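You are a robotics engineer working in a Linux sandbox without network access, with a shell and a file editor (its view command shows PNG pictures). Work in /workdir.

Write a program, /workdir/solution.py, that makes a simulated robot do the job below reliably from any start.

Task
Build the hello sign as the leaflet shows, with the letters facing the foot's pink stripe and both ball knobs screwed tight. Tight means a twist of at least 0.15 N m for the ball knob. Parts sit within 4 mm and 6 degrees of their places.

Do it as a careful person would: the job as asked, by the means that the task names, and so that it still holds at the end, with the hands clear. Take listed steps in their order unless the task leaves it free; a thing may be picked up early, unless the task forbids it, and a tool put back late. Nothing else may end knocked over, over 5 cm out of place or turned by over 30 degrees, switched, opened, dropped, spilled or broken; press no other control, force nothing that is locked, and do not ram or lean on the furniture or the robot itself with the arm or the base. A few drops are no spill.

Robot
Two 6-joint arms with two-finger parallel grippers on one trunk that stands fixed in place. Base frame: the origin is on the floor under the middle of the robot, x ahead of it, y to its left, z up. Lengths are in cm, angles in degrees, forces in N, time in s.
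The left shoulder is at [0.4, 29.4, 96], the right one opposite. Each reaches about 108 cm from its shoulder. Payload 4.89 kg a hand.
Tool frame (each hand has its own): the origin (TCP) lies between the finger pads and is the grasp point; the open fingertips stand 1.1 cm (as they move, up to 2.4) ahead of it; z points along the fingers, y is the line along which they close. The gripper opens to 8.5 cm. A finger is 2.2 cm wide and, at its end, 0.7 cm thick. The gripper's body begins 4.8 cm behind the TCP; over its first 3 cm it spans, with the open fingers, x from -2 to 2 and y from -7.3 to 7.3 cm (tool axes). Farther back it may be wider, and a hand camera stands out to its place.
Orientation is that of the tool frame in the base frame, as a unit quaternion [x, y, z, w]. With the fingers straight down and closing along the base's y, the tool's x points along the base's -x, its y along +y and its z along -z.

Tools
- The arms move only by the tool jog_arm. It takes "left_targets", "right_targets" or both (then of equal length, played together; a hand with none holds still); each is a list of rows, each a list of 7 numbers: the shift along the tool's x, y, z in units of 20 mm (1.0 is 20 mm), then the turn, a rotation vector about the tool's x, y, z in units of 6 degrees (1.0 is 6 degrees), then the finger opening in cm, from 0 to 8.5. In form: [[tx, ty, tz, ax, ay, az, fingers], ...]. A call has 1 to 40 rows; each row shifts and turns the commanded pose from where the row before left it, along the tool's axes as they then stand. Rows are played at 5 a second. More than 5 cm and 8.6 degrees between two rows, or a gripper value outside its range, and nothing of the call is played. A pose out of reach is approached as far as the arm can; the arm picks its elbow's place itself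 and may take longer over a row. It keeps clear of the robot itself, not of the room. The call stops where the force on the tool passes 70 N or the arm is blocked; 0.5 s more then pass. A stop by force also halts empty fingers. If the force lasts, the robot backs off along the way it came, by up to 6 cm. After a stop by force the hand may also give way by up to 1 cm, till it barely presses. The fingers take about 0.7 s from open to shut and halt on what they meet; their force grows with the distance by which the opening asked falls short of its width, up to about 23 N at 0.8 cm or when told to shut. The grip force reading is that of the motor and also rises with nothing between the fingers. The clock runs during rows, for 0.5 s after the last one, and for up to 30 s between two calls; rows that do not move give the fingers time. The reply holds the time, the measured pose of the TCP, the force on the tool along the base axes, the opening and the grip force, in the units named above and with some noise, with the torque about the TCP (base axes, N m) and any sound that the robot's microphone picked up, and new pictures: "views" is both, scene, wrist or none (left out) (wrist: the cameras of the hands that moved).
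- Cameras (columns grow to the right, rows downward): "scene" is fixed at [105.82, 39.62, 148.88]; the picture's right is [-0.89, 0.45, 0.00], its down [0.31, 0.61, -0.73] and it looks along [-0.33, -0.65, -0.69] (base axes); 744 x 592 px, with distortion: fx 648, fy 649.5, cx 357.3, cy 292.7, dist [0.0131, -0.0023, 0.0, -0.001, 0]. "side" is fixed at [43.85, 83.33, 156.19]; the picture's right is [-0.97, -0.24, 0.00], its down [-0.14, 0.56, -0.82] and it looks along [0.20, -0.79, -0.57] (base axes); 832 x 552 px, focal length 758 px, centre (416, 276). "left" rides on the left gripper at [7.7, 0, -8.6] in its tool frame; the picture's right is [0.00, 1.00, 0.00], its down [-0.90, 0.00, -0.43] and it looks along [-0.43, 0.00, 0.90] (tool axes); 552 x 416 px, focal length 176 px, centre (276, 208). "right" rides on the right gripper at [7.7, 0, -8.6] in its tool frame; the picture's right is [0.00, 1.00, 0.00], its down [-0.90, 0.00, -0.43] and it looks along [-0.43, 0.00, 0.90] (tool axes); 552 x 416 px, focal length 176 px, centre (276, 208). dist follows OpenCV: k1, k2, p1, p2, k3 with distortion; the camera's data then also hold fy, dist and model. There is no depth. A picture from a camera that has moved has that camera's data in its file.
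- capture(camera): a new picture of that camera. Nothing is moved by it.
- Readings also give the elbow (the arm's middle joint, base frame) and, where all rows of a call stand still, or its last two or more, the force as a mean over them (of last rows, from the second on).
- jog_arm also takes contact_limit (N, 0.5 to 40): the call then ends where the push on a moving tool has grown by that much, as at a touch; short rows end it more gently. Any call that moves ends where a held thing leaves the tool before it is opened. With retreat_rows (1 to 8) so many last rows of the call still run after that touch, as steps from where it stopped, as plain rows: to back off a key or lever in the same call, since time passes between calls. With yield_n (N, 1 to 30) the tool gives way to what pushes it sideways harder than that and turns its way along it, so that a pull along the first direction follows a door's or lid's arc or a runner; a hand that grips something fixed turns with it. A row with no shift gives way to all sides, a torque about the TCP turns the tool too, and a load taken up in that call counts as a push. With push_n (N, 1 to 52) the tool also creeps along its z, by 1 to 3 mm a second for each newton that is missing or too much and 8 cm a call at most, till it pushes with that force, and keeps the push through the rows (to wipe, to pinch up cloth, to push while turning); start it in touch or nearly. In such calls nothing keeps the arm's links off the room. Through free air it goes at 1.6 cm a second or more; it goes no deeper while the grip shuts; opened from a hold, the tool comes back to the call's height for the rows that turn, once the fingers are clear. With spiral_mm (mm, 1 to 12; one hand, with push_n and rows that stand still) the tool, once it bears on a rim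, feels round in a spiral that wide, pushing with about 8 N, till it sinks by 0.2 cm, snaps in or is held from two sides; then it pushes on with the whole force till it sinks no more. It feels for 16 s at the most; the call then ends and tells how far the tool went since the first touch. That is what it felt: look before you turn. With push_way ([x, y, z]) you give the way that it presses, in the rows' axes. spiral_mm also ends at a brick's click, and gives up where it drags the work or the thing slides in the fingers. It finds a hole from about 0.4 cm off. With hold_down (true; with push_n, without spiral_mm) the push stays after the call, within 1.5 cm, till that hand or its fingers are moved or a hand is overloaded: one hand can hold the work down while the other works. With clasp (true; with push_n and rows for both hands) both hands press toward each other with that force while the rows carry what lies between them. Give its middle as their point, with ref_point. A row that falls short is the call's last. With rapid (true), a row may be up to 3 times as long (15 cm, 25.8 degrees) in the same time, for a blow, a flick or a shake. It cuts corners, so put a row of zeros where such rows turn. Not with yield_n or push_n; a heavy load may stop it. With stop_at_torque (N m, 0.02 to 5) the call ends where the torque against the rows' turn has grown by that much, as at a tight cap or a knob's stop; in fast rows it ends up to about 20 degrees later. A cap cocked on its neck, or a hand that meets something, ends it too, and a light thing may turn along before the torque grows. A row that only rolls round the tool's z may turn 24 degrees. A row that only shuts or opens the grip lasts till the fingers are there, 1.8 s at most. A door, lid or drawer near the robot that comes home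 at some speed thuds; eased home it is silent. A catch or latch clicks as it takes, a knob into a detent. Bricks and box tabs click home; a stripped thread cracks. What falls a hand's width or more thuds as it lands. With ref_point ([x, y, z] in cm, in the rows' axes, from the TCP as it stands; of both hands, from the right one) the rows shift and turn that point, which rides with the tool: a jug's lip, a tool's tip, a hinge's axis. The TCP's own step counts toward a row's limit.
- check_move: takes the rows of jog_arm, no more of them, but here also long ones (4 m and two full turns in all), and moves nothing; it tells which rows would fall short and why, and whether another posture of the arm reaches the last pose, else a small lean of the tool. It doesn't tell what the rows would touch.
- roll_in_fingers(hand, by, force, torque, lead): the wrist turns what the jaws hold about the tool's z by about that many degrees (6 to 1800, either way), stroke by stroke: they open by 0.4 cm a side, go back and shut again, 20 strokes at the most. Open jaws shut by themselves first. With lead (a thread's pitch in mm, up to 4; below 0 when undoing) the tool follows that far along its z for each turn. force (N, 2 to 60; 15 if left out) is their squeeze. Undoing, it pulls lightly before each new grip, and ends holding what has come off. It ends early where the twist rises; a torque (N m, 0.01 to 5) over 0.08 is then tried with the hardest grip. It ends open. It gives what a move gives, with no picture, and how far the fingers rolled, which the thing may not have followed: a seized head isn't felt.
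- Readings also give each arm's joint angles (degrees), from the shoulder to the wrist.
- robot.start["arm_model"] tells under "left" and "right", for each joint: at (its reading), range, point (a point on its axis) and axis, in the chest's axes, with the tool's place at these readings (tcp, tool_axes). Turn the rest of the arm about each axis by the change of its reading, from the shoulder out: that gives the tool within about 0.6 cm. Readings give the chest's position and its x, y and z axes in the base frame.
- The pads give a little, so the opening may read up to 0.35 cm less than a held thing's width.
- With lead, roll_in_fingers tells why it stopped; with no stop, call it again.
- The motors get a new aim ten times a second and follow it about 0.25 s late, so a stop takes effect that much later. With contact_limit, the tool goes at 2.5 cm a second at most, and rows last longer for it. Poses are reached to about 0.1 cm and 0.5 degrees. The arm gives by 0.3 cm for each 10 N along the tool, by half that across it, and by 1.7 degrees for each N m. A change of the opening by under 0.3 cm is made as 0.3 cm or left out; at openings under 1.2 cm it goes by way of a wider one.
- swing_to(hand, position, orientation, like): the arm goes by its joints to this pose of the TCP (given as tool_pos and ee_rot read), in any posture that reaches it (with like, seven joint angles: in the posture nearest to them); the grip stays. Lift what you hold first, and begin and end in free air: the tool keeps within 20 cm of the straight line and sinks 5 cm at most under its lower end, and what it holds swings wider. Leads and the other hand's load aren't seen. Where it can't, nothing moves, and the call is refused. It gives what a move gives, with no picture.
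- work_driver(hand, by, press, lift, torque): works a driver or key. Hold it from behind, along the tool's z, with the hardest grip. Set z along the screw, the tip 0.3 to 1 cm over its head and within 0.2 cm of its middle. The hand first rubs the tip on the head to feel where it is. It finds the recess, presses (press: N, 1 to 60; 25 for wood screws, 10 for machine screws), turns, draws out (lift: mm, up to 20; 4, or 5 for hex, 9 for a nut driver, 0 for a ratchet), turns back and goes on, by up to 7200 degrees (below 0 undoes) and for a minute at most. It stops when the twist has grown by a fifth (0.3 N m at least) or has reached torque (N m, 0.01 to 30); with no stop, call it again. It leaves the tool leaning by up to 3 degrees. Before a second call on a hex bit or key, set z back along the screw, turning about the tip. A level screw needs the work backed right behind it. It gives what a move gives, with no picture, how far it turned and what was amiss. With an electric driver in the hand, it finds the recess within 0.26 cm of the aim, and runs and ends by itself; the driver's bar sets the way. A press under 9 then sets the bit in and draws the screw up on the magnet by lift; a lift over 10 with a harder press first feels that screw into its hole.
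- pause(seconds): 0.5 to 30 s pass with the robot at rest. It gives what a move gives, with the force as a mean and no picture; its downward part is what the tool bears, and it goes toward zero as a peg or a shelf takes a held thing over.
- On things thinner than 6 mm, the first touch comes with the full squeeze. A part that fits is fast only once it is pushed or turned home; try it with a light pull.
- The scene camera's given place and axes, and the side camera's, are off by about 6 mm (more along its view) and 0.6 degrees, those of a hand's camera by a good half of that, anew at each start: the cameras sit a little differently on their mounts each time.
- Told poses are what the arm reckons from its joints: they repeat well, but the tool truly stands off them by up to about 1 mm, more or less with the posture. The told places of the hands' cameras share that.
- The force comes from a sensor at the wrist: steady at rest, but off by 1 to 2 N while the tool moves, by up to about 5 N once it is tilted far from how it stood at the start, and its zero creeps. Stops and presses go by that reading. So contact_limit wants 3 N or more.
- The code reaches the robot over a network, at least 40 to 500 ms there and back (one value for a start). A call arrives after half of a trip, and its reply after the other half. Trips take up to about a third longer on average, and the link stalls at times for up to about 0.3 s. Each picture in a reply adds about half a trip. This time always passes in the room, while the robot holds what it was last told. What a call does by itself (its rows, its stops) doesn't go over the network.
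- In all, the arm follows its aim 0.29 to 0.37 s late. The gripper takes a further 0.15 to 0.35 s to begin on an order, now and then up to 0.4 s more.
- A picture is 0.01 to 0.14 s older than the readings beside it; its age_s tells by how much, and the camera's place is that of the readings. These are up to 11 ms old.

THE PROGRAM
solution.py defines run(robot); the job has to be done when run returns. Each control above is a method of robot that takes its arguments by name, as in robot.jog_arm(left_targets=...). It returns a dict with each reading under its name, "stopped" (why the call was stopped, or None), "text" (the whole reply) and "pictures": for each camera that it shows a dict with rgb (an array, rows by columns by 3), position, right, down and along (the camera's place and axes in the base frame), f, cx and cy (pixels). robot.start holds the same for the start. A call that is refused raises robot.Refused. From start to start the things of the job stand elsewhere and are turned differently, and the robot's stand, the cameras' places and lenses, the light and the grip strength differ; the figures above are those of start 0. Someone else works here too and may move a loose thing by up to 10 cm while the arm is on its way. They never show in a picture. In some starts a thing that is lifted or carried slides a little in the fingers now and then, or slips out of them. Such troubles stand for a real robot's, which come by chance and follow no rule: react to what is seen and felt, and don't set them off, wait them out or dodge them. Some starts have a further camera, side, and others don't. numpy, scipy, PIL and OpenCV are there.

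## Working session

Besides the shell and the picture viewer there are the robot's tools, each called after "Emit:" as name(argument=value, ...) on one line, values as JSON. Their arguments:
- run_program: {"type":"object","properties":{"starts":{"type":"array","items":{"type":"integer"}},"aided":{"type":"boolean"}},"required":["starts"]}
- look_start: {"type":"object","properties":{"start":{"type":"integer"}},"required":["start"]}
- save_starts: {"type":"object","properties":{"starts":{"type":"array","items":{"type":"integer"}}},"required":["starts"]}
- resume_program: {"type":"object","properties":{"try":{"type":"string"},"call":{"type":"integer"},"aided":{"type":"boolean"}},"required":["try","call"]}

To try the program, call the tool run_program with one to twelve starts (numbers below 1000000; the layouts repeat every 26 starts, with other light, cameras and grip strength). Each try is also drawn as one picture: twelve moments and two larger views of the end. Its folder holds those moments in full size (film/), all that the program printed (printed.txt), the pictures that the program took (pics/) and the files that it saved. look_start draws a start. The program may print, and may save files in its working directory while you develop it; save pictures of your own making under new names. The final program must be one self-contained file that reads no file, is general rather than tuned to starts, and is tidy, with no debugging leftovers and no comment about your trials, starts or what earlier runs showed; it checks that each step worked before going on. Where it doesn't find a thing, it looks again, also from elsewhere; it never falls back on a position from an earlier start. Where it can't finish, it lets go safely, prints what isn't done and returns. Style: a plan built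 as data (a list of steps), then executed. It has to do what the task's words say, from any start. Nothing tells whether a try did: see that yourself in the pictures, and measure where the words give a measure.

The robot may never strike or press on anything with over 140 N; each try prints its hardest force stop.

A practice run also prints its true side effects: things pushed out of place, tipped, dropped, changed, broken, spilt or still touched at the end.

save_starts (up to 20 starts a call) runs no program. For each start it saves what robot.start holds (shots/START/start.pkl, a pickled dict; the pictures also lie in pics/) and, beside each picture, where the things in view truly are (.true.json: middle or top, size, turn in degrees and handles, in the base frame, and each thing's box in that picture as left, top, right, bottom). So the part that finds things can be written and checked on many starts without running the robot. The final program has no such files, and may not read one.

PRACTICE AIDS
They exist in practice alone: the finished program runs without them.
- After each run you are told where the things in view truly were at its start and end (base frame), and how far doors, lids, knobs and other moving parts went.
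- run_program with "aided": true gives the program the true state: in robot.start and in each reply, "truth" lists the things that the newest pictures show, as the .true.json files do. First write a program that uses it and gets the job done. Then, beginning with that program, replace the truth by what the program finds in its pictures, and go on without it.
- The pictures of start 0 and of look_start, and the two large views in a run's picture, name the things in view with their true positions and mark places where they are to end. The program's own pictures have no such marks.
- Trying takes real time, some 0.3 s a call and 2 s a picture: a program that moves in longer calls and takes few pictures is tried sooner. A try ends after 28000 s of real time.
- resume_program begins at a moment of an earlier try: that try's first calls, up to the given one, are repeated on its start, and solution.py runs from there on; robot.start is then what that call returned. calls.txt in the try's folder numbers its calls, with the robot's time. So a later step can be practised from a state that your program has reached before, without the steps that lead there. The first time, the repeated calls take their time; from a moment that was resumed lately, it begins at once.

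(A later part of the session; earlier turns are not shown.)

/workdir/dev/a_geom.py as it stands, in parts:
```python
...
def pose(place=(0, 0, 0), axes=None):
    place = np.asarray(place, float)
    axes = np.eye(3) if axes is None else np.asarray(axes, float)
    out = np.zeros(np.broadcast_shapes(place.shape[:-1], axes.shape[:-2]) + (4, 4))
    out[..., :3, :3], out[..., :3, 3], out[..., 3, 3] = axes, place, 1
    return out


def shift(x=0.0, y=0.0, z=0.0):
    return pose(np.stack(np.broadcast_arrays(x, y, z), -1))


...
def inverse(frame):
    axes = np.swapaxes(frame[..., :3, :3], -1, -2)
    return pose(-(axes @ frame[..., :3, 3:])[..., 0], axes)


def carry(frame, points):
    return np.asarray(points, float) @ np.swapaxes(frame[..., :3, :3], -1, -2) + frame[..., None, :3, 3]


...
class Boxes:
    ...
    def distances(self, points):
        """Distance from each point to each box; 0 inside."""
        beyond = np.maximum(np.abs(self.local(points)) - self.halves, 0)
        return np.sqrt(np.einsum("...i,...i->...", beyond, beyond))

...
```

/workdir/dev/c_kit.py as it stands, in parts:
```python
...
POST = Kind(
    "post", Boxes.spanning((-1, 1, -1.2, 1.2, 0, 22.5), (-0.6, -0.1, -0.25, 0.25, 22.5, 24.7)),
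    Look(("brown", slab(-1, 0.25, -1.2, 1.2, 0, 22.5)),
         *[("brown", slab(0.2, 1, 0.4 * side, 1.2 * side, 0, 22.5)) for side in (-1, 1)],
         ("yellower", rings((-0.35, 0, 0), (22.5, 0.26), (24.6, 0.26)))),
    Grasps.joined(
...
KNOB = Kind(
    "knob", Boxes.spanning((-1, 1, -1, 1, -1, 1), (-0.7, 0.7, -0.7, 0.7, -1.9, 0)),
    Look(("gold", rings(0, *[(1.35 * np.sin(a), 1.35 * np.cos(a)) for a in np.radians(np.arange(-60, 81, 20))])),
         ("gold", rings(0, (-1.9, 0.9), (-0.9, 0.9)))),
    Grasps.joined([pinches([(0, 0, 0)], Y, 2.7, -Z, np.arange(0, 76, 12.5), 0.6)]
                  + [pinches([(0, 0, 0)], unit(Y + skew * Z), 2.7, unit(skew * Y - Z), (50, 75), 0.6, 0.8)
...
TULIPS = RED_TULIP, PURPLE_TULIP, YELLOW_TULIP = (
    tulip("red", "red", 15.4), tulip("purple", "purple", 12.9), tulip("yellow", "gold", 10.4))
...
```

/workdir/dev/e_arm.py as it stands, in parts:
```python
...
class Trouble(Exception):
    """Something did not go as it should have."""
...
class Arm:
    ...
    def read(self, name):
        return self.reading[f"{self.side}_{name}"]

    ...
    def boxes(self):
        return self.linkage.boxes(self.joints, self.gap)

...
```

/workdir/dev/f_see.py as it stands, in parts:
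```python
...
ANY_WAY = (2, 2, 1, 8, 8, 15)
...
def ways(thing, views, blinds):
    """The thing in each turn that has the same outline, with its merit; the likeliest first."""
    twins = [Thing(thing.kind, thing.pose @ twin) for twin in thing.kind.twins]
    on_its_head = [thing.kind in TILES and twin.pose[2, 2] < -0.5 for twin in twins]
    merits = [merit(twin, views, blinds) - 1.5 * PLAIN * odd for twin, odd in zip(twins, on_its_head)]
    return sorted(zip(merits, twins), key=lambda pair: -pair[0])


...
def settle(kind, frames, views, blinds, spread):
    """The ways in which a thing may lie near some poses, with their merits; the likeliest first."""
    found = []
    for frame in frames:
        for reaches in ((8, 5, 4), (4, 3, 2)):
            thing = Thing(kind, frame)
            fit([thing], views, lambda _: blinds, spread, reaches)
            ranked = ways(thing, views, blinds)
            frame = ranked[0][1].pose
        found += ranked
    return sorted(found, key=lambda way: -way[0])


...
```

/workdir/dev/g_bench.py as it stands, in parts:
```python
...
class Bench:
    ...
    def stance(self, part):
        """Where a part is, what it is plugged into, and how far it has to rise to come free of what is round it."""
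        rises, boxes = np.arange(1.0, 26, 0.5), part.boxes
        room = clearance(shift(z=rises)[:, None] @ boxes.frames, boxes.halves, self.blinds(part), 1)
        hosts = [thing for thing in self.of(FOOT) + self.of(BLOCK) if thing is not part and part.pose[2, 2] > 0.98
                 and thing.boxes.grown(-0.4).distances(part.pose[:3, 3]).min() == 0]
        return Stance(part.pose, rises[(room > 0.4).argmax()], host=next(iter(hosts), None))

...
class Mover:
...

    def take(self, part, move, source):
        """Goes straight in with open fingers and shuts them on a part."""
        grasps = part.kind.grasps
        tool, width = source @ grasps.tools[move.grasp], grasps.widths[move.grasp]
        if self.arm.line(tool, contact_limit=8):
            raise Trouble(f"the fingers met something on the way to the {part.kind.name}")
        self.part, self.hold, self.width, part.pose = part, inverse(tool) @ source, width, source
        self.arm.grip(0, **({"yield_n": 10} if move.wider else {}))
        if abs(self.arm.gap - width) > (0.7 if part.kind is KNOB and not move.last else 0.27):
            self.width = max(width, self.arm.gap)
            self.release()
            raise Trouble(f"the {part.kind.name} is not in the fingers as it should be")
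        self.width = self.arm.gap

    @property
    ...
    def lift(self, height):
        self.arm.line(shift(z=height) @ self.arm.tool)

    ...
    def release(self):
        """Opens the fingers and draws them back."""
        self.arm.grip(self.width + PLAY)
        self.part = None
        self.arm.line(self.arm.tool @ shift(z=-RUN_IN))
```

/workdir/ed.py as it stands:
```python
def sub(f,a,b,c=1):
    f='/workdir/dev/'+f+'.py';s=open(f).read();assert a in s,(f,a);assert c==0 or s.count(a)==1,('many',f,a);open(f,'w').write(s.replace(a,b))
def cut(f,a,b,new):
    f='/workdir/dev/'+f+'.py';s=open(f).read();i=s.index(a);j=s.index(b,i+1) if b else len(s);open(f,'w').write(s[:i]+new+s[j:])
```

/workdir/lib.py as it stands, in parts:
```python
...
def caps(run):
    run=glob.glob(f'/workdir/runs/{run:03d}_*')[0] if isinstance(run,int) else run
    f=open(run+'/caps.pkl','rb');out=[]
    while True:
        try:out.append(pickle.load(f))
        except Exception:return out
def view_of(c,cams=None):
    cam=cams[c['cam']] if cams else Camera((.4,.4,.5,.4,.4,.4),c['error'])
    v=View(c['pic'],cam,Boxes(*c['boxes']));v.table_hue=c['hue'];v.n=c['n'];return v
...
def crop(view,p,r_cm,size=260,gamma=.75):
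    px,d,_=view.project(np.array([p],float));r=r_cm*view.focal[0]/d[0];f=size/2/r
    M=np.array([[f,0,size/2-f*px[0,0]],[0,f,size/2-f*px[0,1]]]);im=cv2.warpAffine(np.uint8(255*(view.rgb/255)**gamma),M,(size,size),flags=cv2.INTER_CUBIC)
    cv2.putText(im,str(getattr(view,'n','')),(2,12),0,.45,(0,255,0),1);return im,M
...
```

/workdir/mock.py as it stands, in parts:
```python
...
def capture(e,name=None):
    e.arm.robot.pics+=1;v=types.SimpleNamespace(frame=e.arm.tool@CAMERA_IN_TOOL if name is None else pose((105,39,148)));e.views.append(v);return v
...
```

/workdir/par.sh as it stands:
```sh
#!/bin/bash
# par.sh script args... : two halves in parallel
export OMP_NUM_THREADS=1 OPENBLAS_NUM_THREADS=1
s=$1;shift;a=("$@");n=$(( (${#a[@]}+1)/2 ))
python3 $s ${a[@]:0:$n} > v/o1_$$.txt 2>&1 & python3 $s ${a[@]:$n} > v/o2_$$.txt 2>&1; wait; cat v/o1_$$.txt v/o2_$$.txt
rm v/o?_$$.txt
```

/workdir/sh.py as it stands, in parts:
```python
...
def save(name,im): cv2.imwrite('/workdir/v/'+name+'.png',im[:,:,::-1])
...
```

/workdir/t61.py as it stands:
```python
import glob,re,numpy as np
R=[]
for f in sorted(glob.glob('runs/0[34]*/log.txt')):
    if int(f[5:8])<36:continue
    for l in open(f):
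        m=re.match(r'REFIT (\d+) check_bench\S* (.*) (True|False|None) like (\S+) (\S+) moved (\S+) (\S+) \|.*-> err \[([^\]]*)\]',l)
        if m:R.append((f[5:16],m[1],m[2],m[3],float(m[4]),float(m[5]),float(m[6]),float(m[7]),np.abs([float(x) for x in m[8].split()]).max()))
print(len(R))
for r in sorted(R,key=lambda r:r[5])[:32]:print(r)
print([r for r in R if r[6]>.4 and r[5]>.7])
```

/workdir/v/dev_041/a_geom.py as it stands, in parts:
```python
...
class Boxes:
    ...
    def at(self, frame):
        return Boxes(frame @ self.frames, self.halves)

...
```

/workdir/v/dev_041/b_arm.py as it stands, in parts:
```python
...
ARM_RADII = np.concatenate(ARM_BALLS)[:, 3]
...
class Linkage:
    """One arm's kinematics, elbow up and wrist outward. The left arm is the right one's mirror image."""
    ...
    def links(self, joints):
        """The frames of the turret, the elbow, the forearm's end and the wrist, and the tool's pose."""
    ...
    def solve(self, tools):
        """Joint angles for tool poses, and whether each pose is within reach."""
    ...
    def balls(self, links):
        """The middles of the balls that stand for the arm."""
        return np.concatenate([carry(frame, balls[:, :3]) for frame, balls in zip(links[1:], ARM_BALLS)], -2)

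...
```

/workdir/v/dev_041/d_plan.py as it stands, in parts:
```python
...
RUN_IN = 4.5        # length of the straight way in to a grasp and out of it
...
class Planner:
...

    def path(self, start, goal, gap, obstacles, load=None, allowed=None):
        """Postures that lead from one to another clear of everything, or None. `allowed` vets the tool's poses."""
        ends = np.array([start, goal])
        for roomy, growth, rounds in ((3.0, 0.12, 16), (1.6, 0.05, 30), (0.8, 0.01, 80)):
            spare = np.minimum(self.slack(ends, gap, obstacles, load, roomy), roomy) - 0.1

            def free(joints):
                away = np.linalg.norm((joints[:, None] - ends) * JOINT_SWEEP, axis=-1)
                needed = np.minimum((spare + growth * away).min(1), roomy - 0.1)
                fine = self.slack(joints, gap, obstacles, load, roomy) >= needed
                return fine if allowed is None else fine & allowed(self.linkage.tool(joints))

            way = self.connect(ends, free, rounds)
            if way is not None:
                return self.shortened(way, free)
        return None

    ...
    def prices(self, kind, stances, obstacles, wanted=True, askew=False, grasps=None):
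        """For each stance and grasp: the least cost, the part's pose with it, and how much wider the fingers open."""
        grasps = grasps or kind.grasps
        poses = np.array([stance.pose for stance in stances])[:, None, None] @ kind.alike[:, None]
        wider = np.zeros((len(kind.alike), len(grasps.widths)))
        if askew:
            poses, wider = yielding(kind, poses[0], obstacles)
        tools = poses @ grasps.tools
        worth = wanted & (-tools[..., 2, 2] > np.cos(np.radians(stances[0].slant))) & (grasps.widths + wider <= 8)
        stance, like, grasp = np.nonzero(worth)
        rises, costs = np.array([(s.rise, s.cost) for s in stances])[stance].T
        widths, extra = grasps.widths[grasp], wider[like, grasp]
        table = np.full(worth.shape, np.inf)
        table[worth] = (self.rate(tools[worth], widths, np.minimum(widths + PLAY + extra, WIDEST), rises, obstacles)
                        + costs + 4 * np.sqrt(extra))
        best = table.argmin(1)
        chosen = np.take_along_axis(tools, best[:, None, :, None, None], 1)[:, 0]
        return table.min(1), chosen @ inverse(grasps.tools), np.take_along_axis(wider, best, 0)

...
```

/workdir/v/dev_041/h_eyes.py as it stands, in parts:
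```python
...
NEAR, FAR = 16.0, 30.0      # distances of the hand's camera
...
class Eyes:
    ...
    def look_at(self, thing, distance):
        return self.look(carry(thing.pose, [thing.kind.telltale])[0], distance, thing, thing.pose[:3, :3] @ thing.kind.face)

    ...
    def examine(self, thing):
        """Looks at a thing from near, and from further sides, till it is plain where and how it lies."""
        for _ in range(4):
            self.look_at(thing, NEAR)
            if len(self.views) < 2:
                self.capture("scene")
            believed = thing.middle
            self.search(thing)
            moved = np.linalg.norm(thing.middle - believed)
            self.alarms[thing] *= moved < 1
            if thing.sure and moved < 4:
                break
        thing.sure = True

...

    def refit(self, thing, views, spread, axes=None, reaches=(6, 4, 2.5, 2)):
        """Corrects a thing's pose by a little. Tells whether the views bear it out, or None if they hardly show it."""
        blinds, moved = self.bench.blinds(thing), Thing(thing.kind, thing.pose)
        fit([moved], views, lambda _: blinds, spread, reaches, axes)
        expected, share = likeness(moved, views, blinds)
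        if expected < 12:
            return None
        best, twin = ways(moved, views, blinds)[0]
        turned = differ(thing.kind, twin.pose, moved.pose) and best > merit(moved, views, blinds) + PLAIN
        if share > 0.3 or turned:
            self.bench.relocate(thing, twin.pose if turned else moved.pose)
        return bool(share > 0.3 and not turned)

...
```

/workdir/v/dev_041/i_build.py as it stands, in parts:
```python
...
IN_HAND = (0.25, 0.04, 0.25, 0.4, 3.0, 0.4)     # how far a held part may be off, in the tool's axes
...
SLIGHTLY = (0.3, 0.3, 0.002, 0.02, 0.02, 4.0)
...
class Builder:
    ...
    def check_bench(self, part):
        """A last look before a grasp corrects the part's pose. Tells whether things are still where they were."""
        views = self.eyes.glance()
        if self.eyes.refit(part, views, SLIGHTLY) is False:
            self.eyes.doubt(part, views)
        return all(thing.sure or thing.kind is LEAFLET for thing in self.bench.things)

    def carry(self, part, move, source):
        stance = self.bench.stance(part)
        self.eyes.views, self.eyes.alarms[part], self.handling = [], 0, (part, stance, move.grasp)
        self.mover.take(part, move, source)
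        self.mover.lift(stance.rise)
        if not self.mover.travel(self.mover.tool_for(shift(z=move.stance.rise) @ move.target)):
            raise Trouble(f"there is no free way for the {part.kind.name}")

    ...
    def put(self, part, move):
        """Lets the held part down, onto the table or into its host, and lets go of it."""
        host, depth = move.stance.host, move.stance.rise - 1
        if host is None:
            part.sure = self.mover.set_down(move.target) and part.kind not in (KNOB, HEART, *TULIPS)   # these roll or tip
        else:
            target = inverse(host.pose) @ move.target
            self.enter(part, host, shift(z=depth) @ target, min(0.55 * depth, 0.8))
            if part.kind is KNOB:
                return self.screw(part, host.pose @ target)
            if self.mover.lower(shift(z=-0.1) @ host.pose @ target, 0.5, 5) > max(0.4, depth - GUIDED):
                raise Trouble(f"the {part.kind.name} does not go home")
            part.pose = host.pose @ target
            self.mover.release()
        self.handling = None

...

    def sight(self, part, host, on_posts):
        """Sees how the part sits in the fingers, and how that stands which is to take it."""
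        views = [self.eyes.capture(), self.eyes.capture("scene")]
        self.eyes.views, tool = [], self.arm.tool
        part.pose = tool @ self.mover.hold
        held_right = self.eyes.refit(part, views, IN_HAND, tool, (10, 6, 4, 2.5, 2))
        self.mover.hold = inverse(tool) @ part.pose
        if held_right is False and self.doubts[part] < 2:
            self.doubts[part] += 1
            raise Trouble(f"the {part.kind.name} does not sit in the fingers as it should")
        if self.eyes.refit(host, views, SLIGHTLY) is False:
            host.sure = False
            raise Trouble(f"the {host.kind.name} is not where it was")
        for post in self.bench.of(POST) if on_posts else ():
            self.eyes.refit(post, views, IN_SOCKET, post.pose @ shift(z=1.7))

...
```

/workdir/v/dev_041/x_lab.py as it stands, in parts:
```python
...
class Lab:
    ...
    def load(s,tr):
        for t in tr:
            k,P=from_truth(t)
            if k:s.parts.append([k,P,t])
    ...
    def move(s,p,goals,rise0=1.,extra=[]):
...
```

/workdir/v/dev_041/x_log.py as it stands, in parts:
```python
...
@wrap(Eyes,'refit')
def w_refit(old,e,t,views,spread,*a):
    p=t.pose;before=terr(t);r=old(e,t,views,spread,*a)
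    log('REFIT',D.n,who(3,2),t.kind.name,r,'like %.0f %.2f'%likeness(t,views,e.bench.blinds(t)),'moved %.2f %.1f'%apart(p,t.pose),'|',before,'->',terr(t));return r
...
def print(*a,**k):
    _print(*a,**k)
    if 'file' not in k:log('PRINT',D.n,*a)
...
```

```bash
cd /workdir && python3 - <<'E'
from ed import *
sub('f_see','''            ranked = ways(thing, views, blinds)
            frame =''','''            ranked = [(score, twin) for score, twin in ways(thing, views, blinds)
                      if spread is ANY_WAY or np.allclose(abs(twin.pose[2]), abs(thing.pose[2]), atol=0.05)]
            frame =''')
E
python3 cases.py v/cases/038_10_{213,57,385}.pkl v/cases/038_7_41.pkl v/cases/041_22_{442,552}.pkl; sed -i 's/\[:32\]/[:60]/; s/for r in sorted(R,/for r in sorted([r for r in R if "036_start5" not in r[0] and r[5]<.7],/' t61.py; python3 t61.py | cut -c1-100;  python3 lg.py 41_8 140 192 | cut -c1-170
```

```text
    038_10_213 knob 3:0.1 75/75 s0.82 l5 | 4:0.2 75/75 s0.80 l6 | 5:0.2 75/75 s0.77 l5 3.8s
    038_10_57 knob 17:0.4 75/75 s0.50 l2 | 18:!0.4 0/75 s0.59 l3 | 19:0.3 75/75 s0.57 l1 | 20:0.3 75/75 s0.60 l0 10.5s
    038_10_385 knob 3:0.1 75/75 s0.96 l11 | 4:0.1 75/75 s0.97 l22 1.6s
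    038_7_41 knob 14:0.1 75/75 s0.82 l14 4.1s
    041_22_442 knob 2:0.2 0/0 s0.98 l2 | 3:0.2 0/0 s0.92 l13 | 4:0.1 0/0 s0.95 l31 1.5s
    041_22_552 knob 2:0.3 0/0 s0.90 l1 | 3:0.3 0/0 s0.94 l20 | 4:0.3 0/0 s0.95 l35 1.7s
252
('038_start21', '316', 'knob', 'False', 47.0, -0.06, 0.0, 0.0, np.float64(2.94))
('038_start24', '434', 'knob', 'False', 52.0, 0.02, 0.0, 0.0, np.float64(2.48))
('041_start22', '759', 'red tulip', 'False', 52.0, 0.04, 0.0, 0.0, np.float64(12.83))
('041_start14', '127', 'knob', 'False', 52.0, 0.08, 0.0, 0.0, np.float64(2.21))
('036_start18', '57', 'post', 'True', 157.0, 0.36, 0.88, 0.5, np.float64(3.88))
('038_start24', '525', 'knob', 'True', 54.0, 0.44, 0.02, 0.3, np.float64(0.08))
('041_start22', '799', 'red tulip', 'True', 142.0, 0.48, 0.02, 0.1, np.float64(8.03))
('041_start14', '220', 'letter H', 'True', 86.0, 0.56, 0.61, 0.6, np.float64(1.49))
('036_start4/', '85', 'post', 'True', 126.0, 0.57, 0.09, 0.1, np.float64(0.09))
('036_start4/', '105', 'post', 'True', 128.0, 0.61, 0.04, 0.5, np.float64(0.15))
('036_start4/', '116', 'post', 'True', 132.0, 0.62, 0.01, 0.4, np.float64(0.15))
('037_start25', '190', 'post', 'True', 152.0, 0.63, 0.09, 0.4, np.float64(0.09))
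('041_start22', '745', 'red tulip', 'True', 51.0, 0.63, 0.3, 1.2, np.float64(12.77))
('041_start22', '777', 'red tulip', 'True', 71.0, 0.63, 0.59, 2.1, np.float64(12.55))
('036_start4/', '353', 'knob', 'True', 32.0, 0.66, 0.1, 0.2, np.float64(0.1))
('038_start10', '82', 'post', 'True', 135.0, 0.66, 0.06, 0.4, np.float64(0.07))
('036_start18', '159', 'post', 'True', 125.0, 0.68, 0.1, 0.1, np.float64(0.2))
[('038_start21', '121', 'post', 'True', 152.0, 0.9, 0.43, 0.5, np.float64(0.22)), ('038_start24', '2
== uns/041_start8
140 follow<go<travel 17 398.4 [75.55, -15.6, 91.1] [-0.2, -0.8, -0.4] 3.32
141 follow<go<travel 13 402.1 [81.19, -16.49, 90.44] [-0.3, -0.8, 0.8] 3.32
142 follow<go<travel 10 405.1 [83.29, -25.36, 79.86] [-0.2, -0.3, 1.1] 3.32
143 capture right capture<glance
144 capture scene capture<glance
REFIT 144 check_bench post True like 112 0.86 moved 0.06 0.1 | [0.11 -0.09 -0. ] yaw 0 tilt 90/90 -> [0.07 -0.03 -0. ] yaw 0 tilt 90/90
CARRY 144 post host cost 10.8 g 0 2.0 slants 45 45 wider 0.0 to [74.68 -12.48 74.6 ]
145 line<take<carry 3 {cl: 8} 409.1 [85.99, -26.82, 76.73] [0.1, -0.9, 0.4] 3.32
146 stay<grip<take 3 411.1 [85.99, -26.81, 76.74] [-0.3, -0.9, 0.9] 2.0
147 line<lift<carry 1 412.3 [86.0, -26.82, 77.71] [-0.1, -0.9, -0.5] 2.0
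148 follow<go<travel 5 414.6 [84.63, -25.81, 84.32] [0.0, -1.0, -0.4] 2.0
149 follow<go<travel 23 420.2 [80.32, -22.76, 93.38] [0.2, -0.3, -0.7] 2.0
150 follow<go<travel 18 424.8 [77.87, -16.0, 87.73] [1.0, -0.1, -1.1] 2.0
151 follow<go<travel 7 427.2 [75.12, -12.0, 85.68] [0.2, -0.2, -0.8] 2.0
152 follow<go<travel 3 428.8 [74.99, -10.99, 85.81] [1.8, -1.0, -7.4] 2.04
153 capture right capture<sight
154 capture scene capture<sight
REFIT 154 sight post True like 46 0.95 moved 0.38 3.0 | [-0.06 0.27 0.22] yaw -1 tilt 1/4 -> [-0.13 -0.07 -0.03] yaw -1 tilt 3/4
REFIT 154 sight foot True like 542 0.76 moved 0.03 0.1 | [0.08 -0.08 -0. ] yaw -0 tilt 0/0 -> [0.09 -0.1 -0. ] yaw -0 tilt 0/0
155 feel_in<enter<put 2 431.5 [75.04, -10.95, 85.64] [2.1, -1.2, -5.9] 2.04
156 line<lower<feel_in 9 {cl: 3} 432.8 [75.04, -10.98, 85.74] [2.5, -0.6, -4.7] 2.04 stopped in row 2 TOUCH
157 feel_in<enter<put 1 434.0 [75.1, -10.93, 85.62] [2.1, -0.5, -5.3] 2.04
158 capture right capture<sight
159 capture scene capture<sight
REFIT 159 sight post True like 43 0.95 moved 0.47 2.9 | [0.14 0.31 0.28] yaw -0 tilt 0/4 -> [0.1 0.07 -0. ] yaw -0 tilt 3/4
REFIT 159 sight foot True like 531 0.79 moved 0.01 0.0 | [0.09 -0.1 -0. ] yaw -0 tilt 0/0 -> [0.11 -0.1 -0. ] yaw -0 tilt 0/0
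160 feel_in<enter<put 2 436.7 [74.98, -10.95, 85.86] [2.1, -1.2, -8.3] 2.04
161 line<lower<feel_in 10 {cl: 8} 439.6 [75.16, -10.92, 84.93] [1.6, -0.3, -1.4] 2.04 stopped in row 10 TOUCH
162 feel_in<enter<put 3 441.4 [74.99, -11.04, 86.01] [0.8, -0.8, -1.3] 2.0
163 line<lower<feel_in 11 {cl: 8} 444.9 [74.94, -11.12, 84.81] [0.5, -0.2, 0.1] 2.0 stopped in row 11 TOUCH
164 line<lower<put 7 {cl: 5} 446.3 [74.94, -11.13, 84.81] [0.7, -0.4, 0.0] 2.0 stopped in row 2 TOUCH
PRINT 164 plug in the left post: the post does not go home.
165 line<lift<free_hand 1 447.5 [74.93, -11.14, 85.82] [0.9, -0.3, -1.0] 2.0
166 follow<go<travel 4 449.9 [74.64, -13.01, 87.23] [1.2, 0.6, -1.4] 2.0
167 follow<go<travel 24 455.8 [87.17, -16.09, 99.09] [0.4, -0.2, -0.2] 2.0
168 follow<go<travel 12 459.2 [82.2, -15.71, 86.22] [0.8, -0.5, 1.1] 2.0
169 capture right capture<sight
170 capture scene capture<sight
REFIT 170 sight post True like 121 0.88 moved 0.63 7.3 | [-0.27 -1.26 -0.21] yaw -0 tilt 0/8 -> [-0.02 -0.2 0.08] yaw -0 tilt 7/8
REFIT 170 sight foot True like 517 0.77 moved 0.05 0.1 | [0.11 -0.1 -0. ] yaw -0 tilt 0/0 -> [0.06 -0.08 -0. ] yaw -0 tilt 0/0
171 feel_in<enter<put 2 461.9 [82.08, -15.98, 85.4] [0.5, 0.4, 1.4] 2.0
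172 line<lower<feel_in 10 {cl: 3} 464.9 [82.06, -15.96, 83.85] [0.9, -0.6, 2.1] 2.0
173 line<lower<put 6 {cl: 5} 467.3 [82.05, -15.98, 81.36] [0.7, 0.2, 2.0] 2.0 stopped in row 6 TOUCH
174 stay<grip<release 3 469.3 [82.05, -15.98, 81.36] [0.6, 0.2, 1.9] 3.24
175 line<release<put 3 470.9 [81.16, -19.77, 83.71] [0.5, 0.6, 1.7] 3.24
176 follow<go 7 473.6 [80.82, -21.17, 87.97] [0.5, -0.3, 1.3] 3.24
177 follow<go 10 476.6 [90.85, -19.67, 107.22] [0.0, 0.3, -0.1] 3.24
178 follow<go 8 479.2 [79.57, -6.82, 105.07] [0.8, -0.2, 0.1] 3.24
179 capture right capture<look
180 capture scene capture<examine
FIND 180 post 2 lead 10 like 133 0.84 [82.48 -14.28 85.85] [0.08 -0.08 -0.05] yaw -3 tilt 0/0
181 follow<go 26 487.6 [84.42, -10.72, 106.26] [-0.3, -0.6, 0.3] 3.24
182 capture right capture<look
FIND 182 post 3 lead 13 like 219 0.80 [82.49 -14.27 85.85] [0.09 -0.07 -0.05] yaw -4 tilt 0/0
183 follow<go 3 490.8 [84.76, -12.27, 105.95] [-0.3, 0.1, 0.2] 3.24
184 follow<go 7 493.3 [83.47, -20.53, 103.52] [0.3, -0.2, 1.1] 3.24
185 capture right capture<look
FIND 185 post 4 lead 19 like 312 0.83 [82.49 -14.24 85.85] [0.09 -0.04 -0.05] yaw -6 tilt 0/0
186 stay<grip<approach 3 496.5 [83.49, -20.54, 103.51] [0.3, -0.4, 0.9] 3.64
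187 follow<go<travel 25 502.6 [81.86, -18.35, 108.84] [0.6, 0.4, -0.9] 3.64
188 follow<go<travel 7 505.0 [82.57, -14.35, 102.44] [-0.2, 0.4, -1.2] 3.64
189 follow<go<travel 3 506.6 [82.49, -14.29, 102.39] [0.4, 0.1, -0.3] 3.64
190 capture right capture<glance
191 capture scene capture<glance
REFIT 191 check_bench post True like 142 0.84 moved 0.05 1.6 | [0.09 -0.04 -0.05] yaw -6 tilt 0/0 -> [0.07 -0.08 -0.05] yaw -5 tilt 0/0
CARRY 191 post last cost 0.0 g 244 2.4 slants 0 0 wider 0.0 to [82.45 -14.28 74.6 ]
192 line<take<carry 3 {cl: 8} 510.7 [82.43, -14.29, 97.75] [0.6, 0.5, -0.3] 3.64
```

```bash
cd /workdir && cat > t64.py <<'E'
exec(open('lib.py').read())
st=pickle.load(open('runs/041_start8/start.pkl','rb'));L=Linkage('right',st)
c=[c for c in caps('runs/041_start8') if c['n']==153][0]
q=c['joints'];links=L.links(q);balls=L.balls(links);part=POST.boxes.at(links[-1]@c['held'][1])
print(q,(part.distances(balls).min(1)-ARM_RADII).round(1))
v=view_of([c for c in caps('runs/041_start8') if c['n']==154][0]);sh.save('a',crop(v,links[-1][:3,3]+(0,0,10),22,600)[0])
E
python3 t64.py
```

```text
[ 24.3  65.6  32.3  66.6 123.8 136.2] [53.8 46.1 38.9 32.4 30.8 29.8 22.1 16.3 10.8  6.4  2.1 -0.8 -1.2  6.  10.8 10.5 11.2 14.7 11.4  8.6  6.4]
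```

View /workdir/v/a.png

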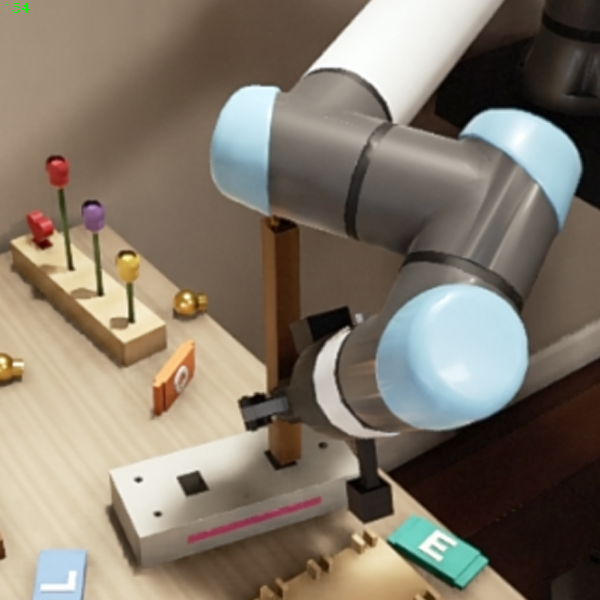

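```bash
cd /workdir && python3 - <<'E'
from ed import *
sub('d_plan','''    def path(self, start''','''    def keeps_off(self, kind, poses, tools):
        """Whether the arm itself stays clear of a part while the hand comes in to it and holds it."""
        joints = self.linkage.solve(np.array([tools, tools @ shift(z=-RUN_IN)]))[0]
        balls = carry(inverse(poses), self.linkage.balls(self.linkage.links(joints)))
        return (kind.boxes.distances(balls).min(-1) - ARM_RADII).min((0, 2)) > 0.7

    def path(self, start''')
sub('d_plan','''        best = table.argmin(1)
''','''        fine = np.isfinite(table)
        if kind in (POST, *TULIPS) and fine.any():
            table[fine] += np.where(self.keeps_off(kind, (tools @ inverse(grasps.tools))[fine], tools[fine]), 0, np.inf)
        best = table.argmin(1)
''')
sub('h_eyes','''    def refit(self, thing, views, spread, axes=None, reaches=(6, 4, 2.5, 2)):''','''    def refit(self, thing, views, spread, axes=None, reaches=(6, 4, 2.5, 2), least=0.3):''')
sub('h_eyes','if share > 0.3 or turned:','if share > least or turned:')
sub('h_eyes','return bool(share > 0.3 and not turned)','return bool(share > least and not turned)')
sub('h_eyes','''        for _ in range(4):
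            self.look_at(thing, NEAR)''','''        for _ in range(6 if thing.kind is POST else 4):
            self.look_at(thing, NEAR)''')
sub('i_build','if self.eyes.refit(part, views, SLIGHTLY) is False:\n            self.eyes.doubt','if self.eyes.refit(part, views, SLIGHTLY, least=0.3 if self.bench.stance(part).host else 0.6) is False:\n            self.eyes.doubt')
cut('i_build','    def sight(self','        if self.eyes.refit(host','''    def sight_held(self, part):
        """Sees how the part sits in the fingers. Gives the views taken."""
        views = [self.eyes.capture(), self.eyes.capture("scene")]
        self.eyes.views, tool = [], self.arm.tool
        part.pose = tool @ self.mover.hold
        held_right = self.eyes.refit(part, views, IN_HAND, tool, (10, 6, 4, 2.5, 2))
        self.mover.hold = inverse(tool) @ part.pose
        if held_right is False and self.doubts[part] < 2:
            self.doubts[part] += 1
            raise Trouble(f"the {part.kind.name} does not sit in the fingers as it should")
        return views

    def sight(self, part, host, on_posts):
        """Sees how the part sits in the fingers, and how that stands which is to take it."""
        views = self.sight_held(part)
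''')
sub('i_build','''        if host is None:
            part.sure =''','''        if host is None:
            if part.kind is POST and move.target[2, 2] > 0.9:
                self.sight_held(part)
            part.sure =''')
sub('g_bench','''    def take(self, part, move, source):
        """Goes straight in with open fingers and shuts them on a part."""''','''    def take(self, part, move, source, anyhow=False):
        """Goes straight in with open fingers and shuts them on a part. `anyhow` keeps hold of one that sits askew."""''')
sub('g_bench','''        if abs(self.arm.gap - width) > (0.7 if part.kind is KNOB and not move.last else 0.27):
            self.width = max(width, self.arm.gap)
            self.release()
            raise Trouble(f"the {part.kind.name} is not in the fingers as it should be")
        self.width = self.arm.gap
''','''        self.width, off = self.arm.gap, abs(self.arm.gap - width)
        if off > (0.7 if part.kind is KNOB and not move.last else 0.27):
            if not anyhow or off > 0.3 * width:
                self.width = max(width, self.arm.gap)
                self.release()
            raise Trouble(f"the {part.kind.name} is not in the fingers as it should be")
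''')
sub('i_build','''        self.mover.take(part, move, source)
        self.mover.lift(stance.rise)''','''        self.mover.take(part, move, source, anyhow=any(other is part for other, _ in +self.mishaps))
        self.mover.lift(stance.rise)''')
sub('x_log','def w_refit(old,e,t,views,spread,*a):','def w_refit(old,e,t,views,spread,*a,**k):')
sub('x_log','r=old(e,t,views,spread,*a)','r=old(e,t,views,spread,*a,**k)')
E
(V=1 python3 mock.py 14 > v/m14.txt 2>&1 &); python3 t23.py 14; sleep 150; cat v/m14.txt | cut -c1-150
```

```text
  letter E       last False aside True cost 7.4 w 7.4 slants 15 15 wider 0.0 to [16.  24.   1.9] 1.2s
  letter L       last False aside True cost 30.9 w 3.8 slants 15 15 wider 0.0 to [18.  72.   0.6] 42.1s
  post           last False aside True cost 55.9 w 2.0 slants 28 75 wider 0.5 to [ 8. 50.  0.] 2.7s
  drag [ -0. -12.   0.] slant 35
  post           last False aside True cost 15.5 w 2.0 slants 17 15 wider 0.2 to [29.   59.4   2.15] 2.3s
  letter H       last False aside True cost 33.0 w 7.4 slants 15 15 wider 0.0 to [34.  28.   0.6] 84.9s
  post           last True aside False cost 0.0 w 2.4 slants 0 0 wider 0.0 to [16.89 41.79  0.6 ] 0.4s
  post           last True aside False cost 3.1 w 2.0 slants 45 45 wider 0.0 to [ 8.91 42.21  0.6 ] 1.0s
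  letter O       last True aside False cost 1.8 w 1.4 slants 0 0 wider 0.0 to [12.9 42.  16.9] 1.1s
  knob           last False aside True cost 10.7 w 2.7 slants 38 38 wider 0.0 to [ 8.  50.   1.9] 2.6s
  letter E       last False aside True cost 8.4 w 1.4 slants 0 0 wider 0.0 to [28.  36.   1.9] 1.0s
  letter L       last False aside False cost 21.3 w 3.8 slants 15 15 wider 0.0 to [18.  28.   0.6] 57.2s
  letter L       last False aside False cost 11.5 w 7.4 slants 45 45 wider 0.0 to [18.  28.   1.9] 2.0s
  letter L       last True aside False cost 1.1 w 1.4 slants 0 0 wider 0.0 to [12.9 42.  16.7] 1.0s
  letter L       last True aside False cost 0.5 w 1.4 slants 0 0 wider 0.0 to [12.9 42.  16.5] 0.8s
  letter E       last True aside False cost 0.1 w 1.4 slants 0 0 wider 0.0 to [12.9 42.  17.3] 0.7s
  letter H       last False aside False cost 20.0 w 3.8 slants 15 15 wider 0.0 to [18.  28.   0.6] 1.9s
  letter H       last False aside False cost 10.3 w 7.4 slants 45 45 wider 0.0 to [18.  28.   1.9] 2.2s
  letter H       last True aside False cost 0.0 w 1.4 slants 0 0 wider 0.0 to [12.9 42.  21.1] 1.0s
  rail           last True aside False cost 1.8 w 2.6 slants 0 0 wider 0.0 to [12.9 42.  23.7] 0.3s
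  knob           last False aside False cost 17.5 w 2.7 slants 3 3 wider 0.0 to [18.   22.    1.35] 4.8s
  knob           last False aside False cost 9.0 w 2.7 slants 25 50 wider 0.0 to [16.  30.   1.9] 3.3s
  knob           last True aside False cost 0.0 w 2.7 slants 0 0 wider 0.0 to [17.24 41.77 26.2 ] 1.3s
  knob           last True aside False cost 0.1 w 2.7 slants 0 0 wider 0.0 to [ 8.56 42.23 26.2 ] 0.8s
  red tulip      last False aside True cost 13.1 w 2.4 slants 60 26 wider 0.0 to [30.17 30.    0.3 ] 3.3s
  purple tulip   last False aside True cost 14.4 w 2.4 slants 60 26 wider 0.0 to [29.83  5.9   0.3 ] 2.7s
  heart          last True aside False cost 2.0 w 1.2 slants 30 30 wider 0.0 to [12.9 42.  23.2] 8.4s
  yellow tulip   last True aside False cost 2.1 w 2.4 slants 30 30 wider 0.0 to [ 4.8  40.32  0.6 ] 0.7s
  red tulip      last True aside False cost 4.2 w 2.4 slants 41 45 wider 0.0 to [ 5.02 44.52  0.6 ] 1.5s
  purple tulip   last True aside False cost 4.9 w 0.6 slants 41 45 wider 0.0 to [20.89 41.58  0.6 ] 0.7s
14 255s calls 475 rows 3149 pics 123 E^ L^ post^ DRAG post^ H^ post post O knob^ E^ L~ L~ L L E H~ H~ H rail knob~ knob~ knob knob red^ purple^ heart 
```

View /workdir/v/plans.png

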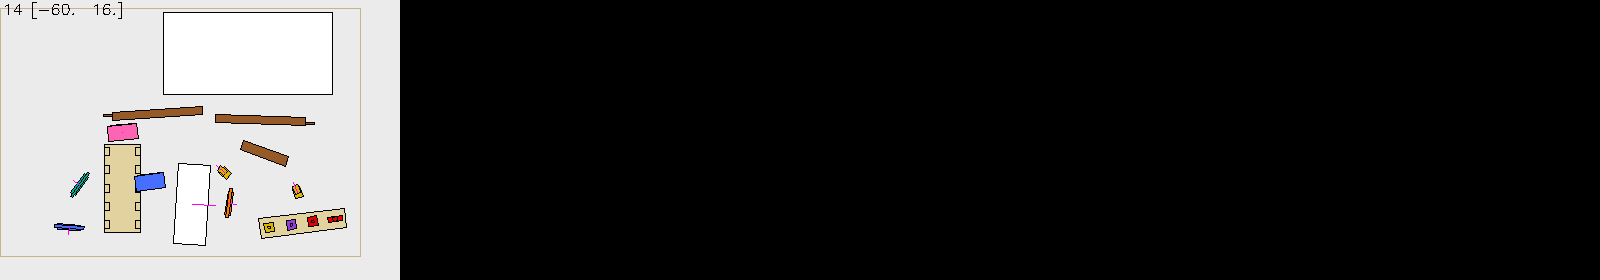

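```bash
cd /workdir; ./mkd.sh x_log.py && python3 -c "import ast;ast.parse(open('solution.py').read())"; (./par.sh mock.py {0..25} > v/mock_all.txt 2>&1 &)
```

```text
(no output)
```

Emit:
run_program(starts=[14,16,17,1,9], aided=true)

```text
start 14: the program ran to its end; ended at 1831 s after 671 calls; force stops 0; side effects: none; picture: runs/042_start14/film.png
truly, at the start (base frame, cm): sign foot middle [78.4, -16.4, 76.0], turned -3.0 degrees; grooved post middle [101.1, -6.7, 75.2], turned -176.0 degrees; grooved post middle [99.4, -34.7, 75.2], turned -2.0 degrees; letter tile middle [78.7, -25.7, 75.9], turned -8.0 degrees; letter tile middle [84.1, -5.9, 75.9], turned 98.0 degrees; letter tile middle [72.7, 14.3, 75.9], turned -94.0 degrees; letter tile middle [83.3, 11.7, 75.9], turned 144.0 degrees; letter tile middle [96.4, 0.9, 74.7], turned 95.0 degrees; top rail middle [91.2, -34.5, 74.6], turned 70.0 degrees; heart topper middle [74.7, -52.2, 78.3], turned -83.0 degrees; wooden tulip middle [74.2, -46.6, 82.3], turned -83.0 degrees; wooden tulip middle [72.6, -35.7, 79.8], turned -83.0 degrees; wooden tulip middle [73.3, -41.3, 81.1], turned -83.0 degrees; ball knob middle [86.4, -24.5, 75.3], turned 50.0 degrees; ball knob middle [81.5, -42.8, 75.3], turned 21.0 degrees; tulip block middle [73.7, -44.1, 75.6], turned -83.0 degrees
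truly, at the end (base frame, cm): sign foot middle [78.4, -16.4, 76.0], turned -3.0 degrees; grooved post middle [82.3, -16.6, 87.0], turned 176.0 degrees; grooved post middle [74.4, -16.3, 87.0], turned -4.0 degrees; letter tile middle [78.3, -16.5, 79.9], turned -3.0 degrees; letter tile middle [78.4, -16.5, 83.7], turned -2.0 degrees; letter tile middle [78.3, -16.5, 87.5], turned -2.0 degrees; letter tile middle [78.4, -16.5, 91.3], turned -2.0 degrees; letter tile middle [78.4, -16.5, 95.1], turned 178.0 degrees; top rail middle [78.3, -16.5, 97.7], turned -2.0 degrees; heart topper middle [78.4, -16.5, 99.5], turned -2.0 degrees; wooden tulip middle [70.5, -13.8, 82.3], turned -32.0 degrees; wooden tulip middle [70.5, -18.2, 79.8], turned 88.0 degrees; wooden tulip middle [86.3, -16.8, 81.1], turned 66.0 degrees; ball knob middle [74.1, -16.2, 99.9], turned 68.0 degrees; ball knob middle [82.7, -16.6, 99.9], turned 122.0 degrees

start 16: the program ran to its end; ended at 1530 s after 603 calls; force stops 0; side effects: none; picture: runs/042_start16/film.png
truly, at the start (base frame, cm): sign foot middle [76.2, -15.8, 76.0], turned -31.0 degrees; grooved post middle [91.0, -5.1, 75.2], turned 178.0 degrees; grooved post middle [91.4, -35.6, 75.2], turned 2.0 degrees; letter tile middle [86.8, 9.3, 75.9], turned -86.0 degrees; letter tile middle [58.3, -4.8, 75.9], turned -126.0 degrees; letter tile middle [99.5, -5.4, 75.9], turned 119.0 degrees; letter tile middle [74.6, 14.0, 75.9], turned -179.0 degrees; letter tile middle [86.8, 1.6, 74.7], turned -81.0 degrees; top rail middle [80.0, -33.7, 74.6], turned 45.0 degrees; heart topper middle [66.1, -51.0, 78.3], turned -74.0 degrees; wooden tulip middle [64.6, -45.5, 82.3], turned -74.0 degrees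; wooden tulip middle [61.4, -34.9, 79.8], turned -74.0 degrees; wooden tulip middle [62.9, -40.4, 81.1], turned -74.0 degrees; ball knob middle [60.1, -17.5, 75.2], turned -88.0 degrees; ball knob middle [74.0, -50.0, 75.3], turned 45.0 degrees; tulip block middle [63.8, -43.1, 75.6], turned -74.0 degrees
truly, at the end (base frame, cm): sign foot middle [76.2, -15.8, 76.0], turned -31.0 degrees; grooved post middle [79.6, -17.9, 87.0], turned 147.0 degrees; grooved post middle [72.8, -13.8, 87.0], turned -33.0 degrees; letter tile middle [76.2, -15.9, 79.9], turned -31.0 degrees; letter tile middle [76.2, -15.9, 87.5], turned -30.0 degrees; letter tile middle [76.2, -15.9, 83.7], turned -30.0 degrees; letter tile middle [76.2, -15.9, 91.3], turned -30.0 degrees; letter tile middle [76.2, -15.9, 95.1], turned 150.0 degrees; top rail middle [76.2, -15.8, 97.7], turned 150.0 degrees; heart topper middle [76.2, -15.8, 99.5], turned 149.0 degrees; wooden tulip middle [70.4, -9.9, 82.3], turned 28.0 degrees; wooden tulip middle [68.3, -13.5, 79.8], turned 81.0 degrees; wooden tulip middle [83.1, -19.9, 81.0], turned -176.0 degrees; ball knob middle [79.9, -18.0, 99.9], turned 81.0 degrees; ball knob middle [72.5, -13.6, 99.9], turned 83.0 degrees

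start 17: the program ran to its end; ended at 1530 s after 565 calls; force stops 0; side effects: none; picture: runs/042_start17/film.png
truly, at the start (base frame, cm): sign foot middle [80.0, -20.5, 76.0], turned -112.0 degrees; grooved post middle [91.1, -4.0, 75.2], turned 177.0 degrees; grooved post middle [91.3, -39.6, 75.2], turned 4.0 degrees; letter tile middle [102.0, 0.2, 75.9], turned 1.0 degrees; letter tile middle [83.9, 1.8, 74.7], turned 89.0 degrees; letter tile middle [75.4, -0.3, 76.9], turned -170.0 degrees; letter tile middle [59.2, -9.9, 75.9], turned -70.0 degrees; letter tile middle [68.3, 14.0, 75.9], turned 118.0 degrees; top rail middle [64.8, -22.5, 74.6], turned -51.0 degrees; heart topper middle [64.0, -48.7, 78.3], turned -90.0 degrees; wooden tulip middle [64.2, -43.0, 82.3], turned -90.0 degrees; wooden tulip middle [64.0, -32.0, 79.8], turned -90.0 degrees; wooden tulip middle [64.0, -37.6, 81.1], turned -90.0 degrees; ball knob middle [68.0, -13.0, 75.3], turned -26.0 degrees; ball knob middle [79.5, -40.7, 75.3], turned -116.0 degrees; tulip block middle [64.0, -40.5, 75.6], turned -90.0 degrees
truly, at the end (base frame, cm): sign foot middle [80.1, -20.5, 76.0], turned -113.0 degrees; grooved post middle [81.6, -16.8, 87.0], turned -113.0 degrees; grooved post middle [78.5, -24.2, 87.0], turned 67.0 degrees; letter tile middle [80.0, -20.5, 79.9], turned -113.0 degrees; letter tile middle [79.9, -20.5, 83.7], turned 67.0 degrees; letter tile middle [80.0, -20.5, 87.5], turned -113.0 degrees; letter tile middle [80.0, -20.5, 91.3], turned -113.0 degrees; letter tile middle [80.0, -20.4, 95.1], turned -113.0 degrees; top rail middle [80.0, -20.6, 97.7], turned -112.0 degrees; heart topper middle [80.0, -20.6, 99.5], turned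 -113.0 degrees; wooden tulip middle [85.2, -14.0, 82.3], turned -163.0 degrees; wooden tulip middle [81.2, -12.6, 79.8], turned -48.0 degrees; wooden tulip middle [77.1, -27.8, 81.1], turned 84.0 degrees; ball knob middle [78.4, -24.5, 99.9], turned 82.0 degrees; ball knob middle [81.7, -16.5, 99.9], turned 158.0 degrees

start 1: the program ran to its end; ended at 1474 s after 596 calls; force stops 0; side effects: none; picture: runs/042_start1/film.png
truly, at the start (base frame, cm): sign foot middle [82.0, -26.8, 76.0], turned -89.0 degrees; grooved post middle [93.6, -7.2, 75.2], turned 179.0 degrees; grooved post middle [95.1, -42.2, 75.2], turned 0.0 degrees; letter tile middle [86.0, 7.0, 75.9], turned -125.0 degrees; letter tile middle [64.0, 1.1, 74.7], turned 89.0 degrees; letter tile middle [102.1, -8.6, 75.9], turned -142.0 degrees; letter tile middle [71.5, -34.0, 75.9], turned -35.0 degrees; letter tile middle [73.2, -13.5, 75.9], turned 112.0 degrees; top rail middle [86.3, -51.9, 74.6], turned -160.0 degrees; heart topper middle [74.7, -57.8, 78.3], turned -81.0 degrees; wooden tulip middle [73.9, -52.2, 82.3], turned -81.0 degrees; wooden tulip middle [72.0, -41.3, 79.8], turned -81.0 degrees; wooden tulip middle [72.9, -46.9, 81.1], turned -81.0 degrees; ball knob middle [68.8, -20.9, 75.3], turned 158.0 degrees; ball knob middle [90.8, -36.9, 75.3], turned 27.0 degrees; tile holder middle [77.5, -4.0, 75.1], turned -90.0 degrees
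truly, at the end (base frame, cm): sign foot middle [82.0, -26.8, 76.0], turned -90.0 degrees; grooved post middle [82.0, -22.8, 87.0], turned -90.0 degrees; grooved post middle [82.1, -30.8, 87.0], turned 89.0 degrees; letter tile middle [81.9, -26.8, 79.9], turned -90.0 degrees; letter tile middle [81.9, -26.8, 87.5], turned -89.0 degrees; letter tile middle [81.9, -26.8, 83.7], turned -90.0 degrees; letter tile middle [81.9, -26.7, 91.3], turned -90.0 degrees; letter tile middle [81.9, -26.7, 95.1], turned -89.0 degrees; top rail middle [82.0, -26.8, 97.7], turned 91.0 degrees; heart topper middle [82.1, -26.8, 99.5], turned 90.0 degrees; wooden tulip middle [84.0, -18.8, 82.3], turned -104.0 degrees; wooden tulip middle [79.9, -19.0, 79.8], turned -29.0 degrees; wooden tulip middle [82.1, -34.9, 81.1], turned 40.0 degrees; ball knob middle [82.0, -22.5, 99.9], turned -53.0 degrees; ball knob middle [82.1, -31.1, 99.9], turned 129.0 degrees
Trouble while trying to slide in the letter L: the letter L does not go home.

start 9: the program ran to its end; ended at 1709 s after 636 calls; force stops 0; side effects: none; picture: runs/042_start9/film.png
truly, at the start (base frame, cm): sign foot middle [71.7, -21.6, 76.0], turned -131.0 degrees; grooved post middle [87.6, -5.7, 75.2], turned -176.0 degrees; grooved post middle [89.8, -45.5, 75.2], turned 4.0 degrees; letter tile middle [82.9, 8.5, 75.9], turned 84.0 degrees; letter tile middle [58.8, -1.5, 75.9], turned -123.0 degrees; letter tile middle [96.4, -5.9, 75.9], turned 30.0 degrees; letter tile middle [67.8, -4.0, 76.9], turned -90.0 degrees; letter tile middle [79.8, -3.0, 76.9], turned -178.0 degrees; top rail middle [75.7, -55.7, 74.6], turned 8.0 degrees; heart topper middle [63.6, -55.4, 78.3],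 turned -90.0 degrees; wooden tulip middle [63.8, -49.7, 82.3], turned -90.0 degrees; wooden tulip middle [63.7, -38.7, 79.8], turned -90.0 degrees; wooden tulip middle [63.6, -44.3, 81.1], turned -90.0 degrees; ball knob middle [56.3, -47.7, 75.2], turned -13.0 degrees; ball knob middle [73.9, -36.4, 75.3], turned 151.0 degrees; tulip block middle [63.7, -47.2, 75.6], turned -90.0 degrees
truly, at the end (base frame, cm): sign foot middle [71.7, -21.6, 76.0], turned -131.0 degrees; grooved post middle [74.3, -18.6, 87.0], turned -132.0 degrees; grooved post middle [69.1, -24.6, 87.0], turned 47.0 degrees; letter tile middle [71.6, -21.6, 79.9], turned -131.0 degrees; letter tile middle [71.6, -21.5, 83.7], turned -131.0 degrees; letter tile middle [71.6, -21.6, 87.5], turned -130.0 degrees; letter tile middle [71.6, -21.5, 91.3], turned -130.0 degrees; letter tile middle [71.6, -21.5, 95.1], turned -130.0 degrees; top rail middle [71.7, -21.7, 97.7], turned -130.0 degrees; heart topper middle [71.7, -21.7, 99.5], turned 51.0 degrees; wooden tulip middle [78.4, -16.9, 82.3], turned 78.0 degrees; wooden tulip middle [75.2, -14.3, 79.8], turned -69.0 degrees; wooden tulip middle [66.4, -27.7, 81.1], turned 105.0 degrees; ball knob middle [68.9, -24.9, 99.9], turned -84.0 degrees; ball knob middle [74.5, -18.4, 99.9], turned 143.0 degrees
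Trouble while trying to slide in the letter L: the letter L does not go home.
```

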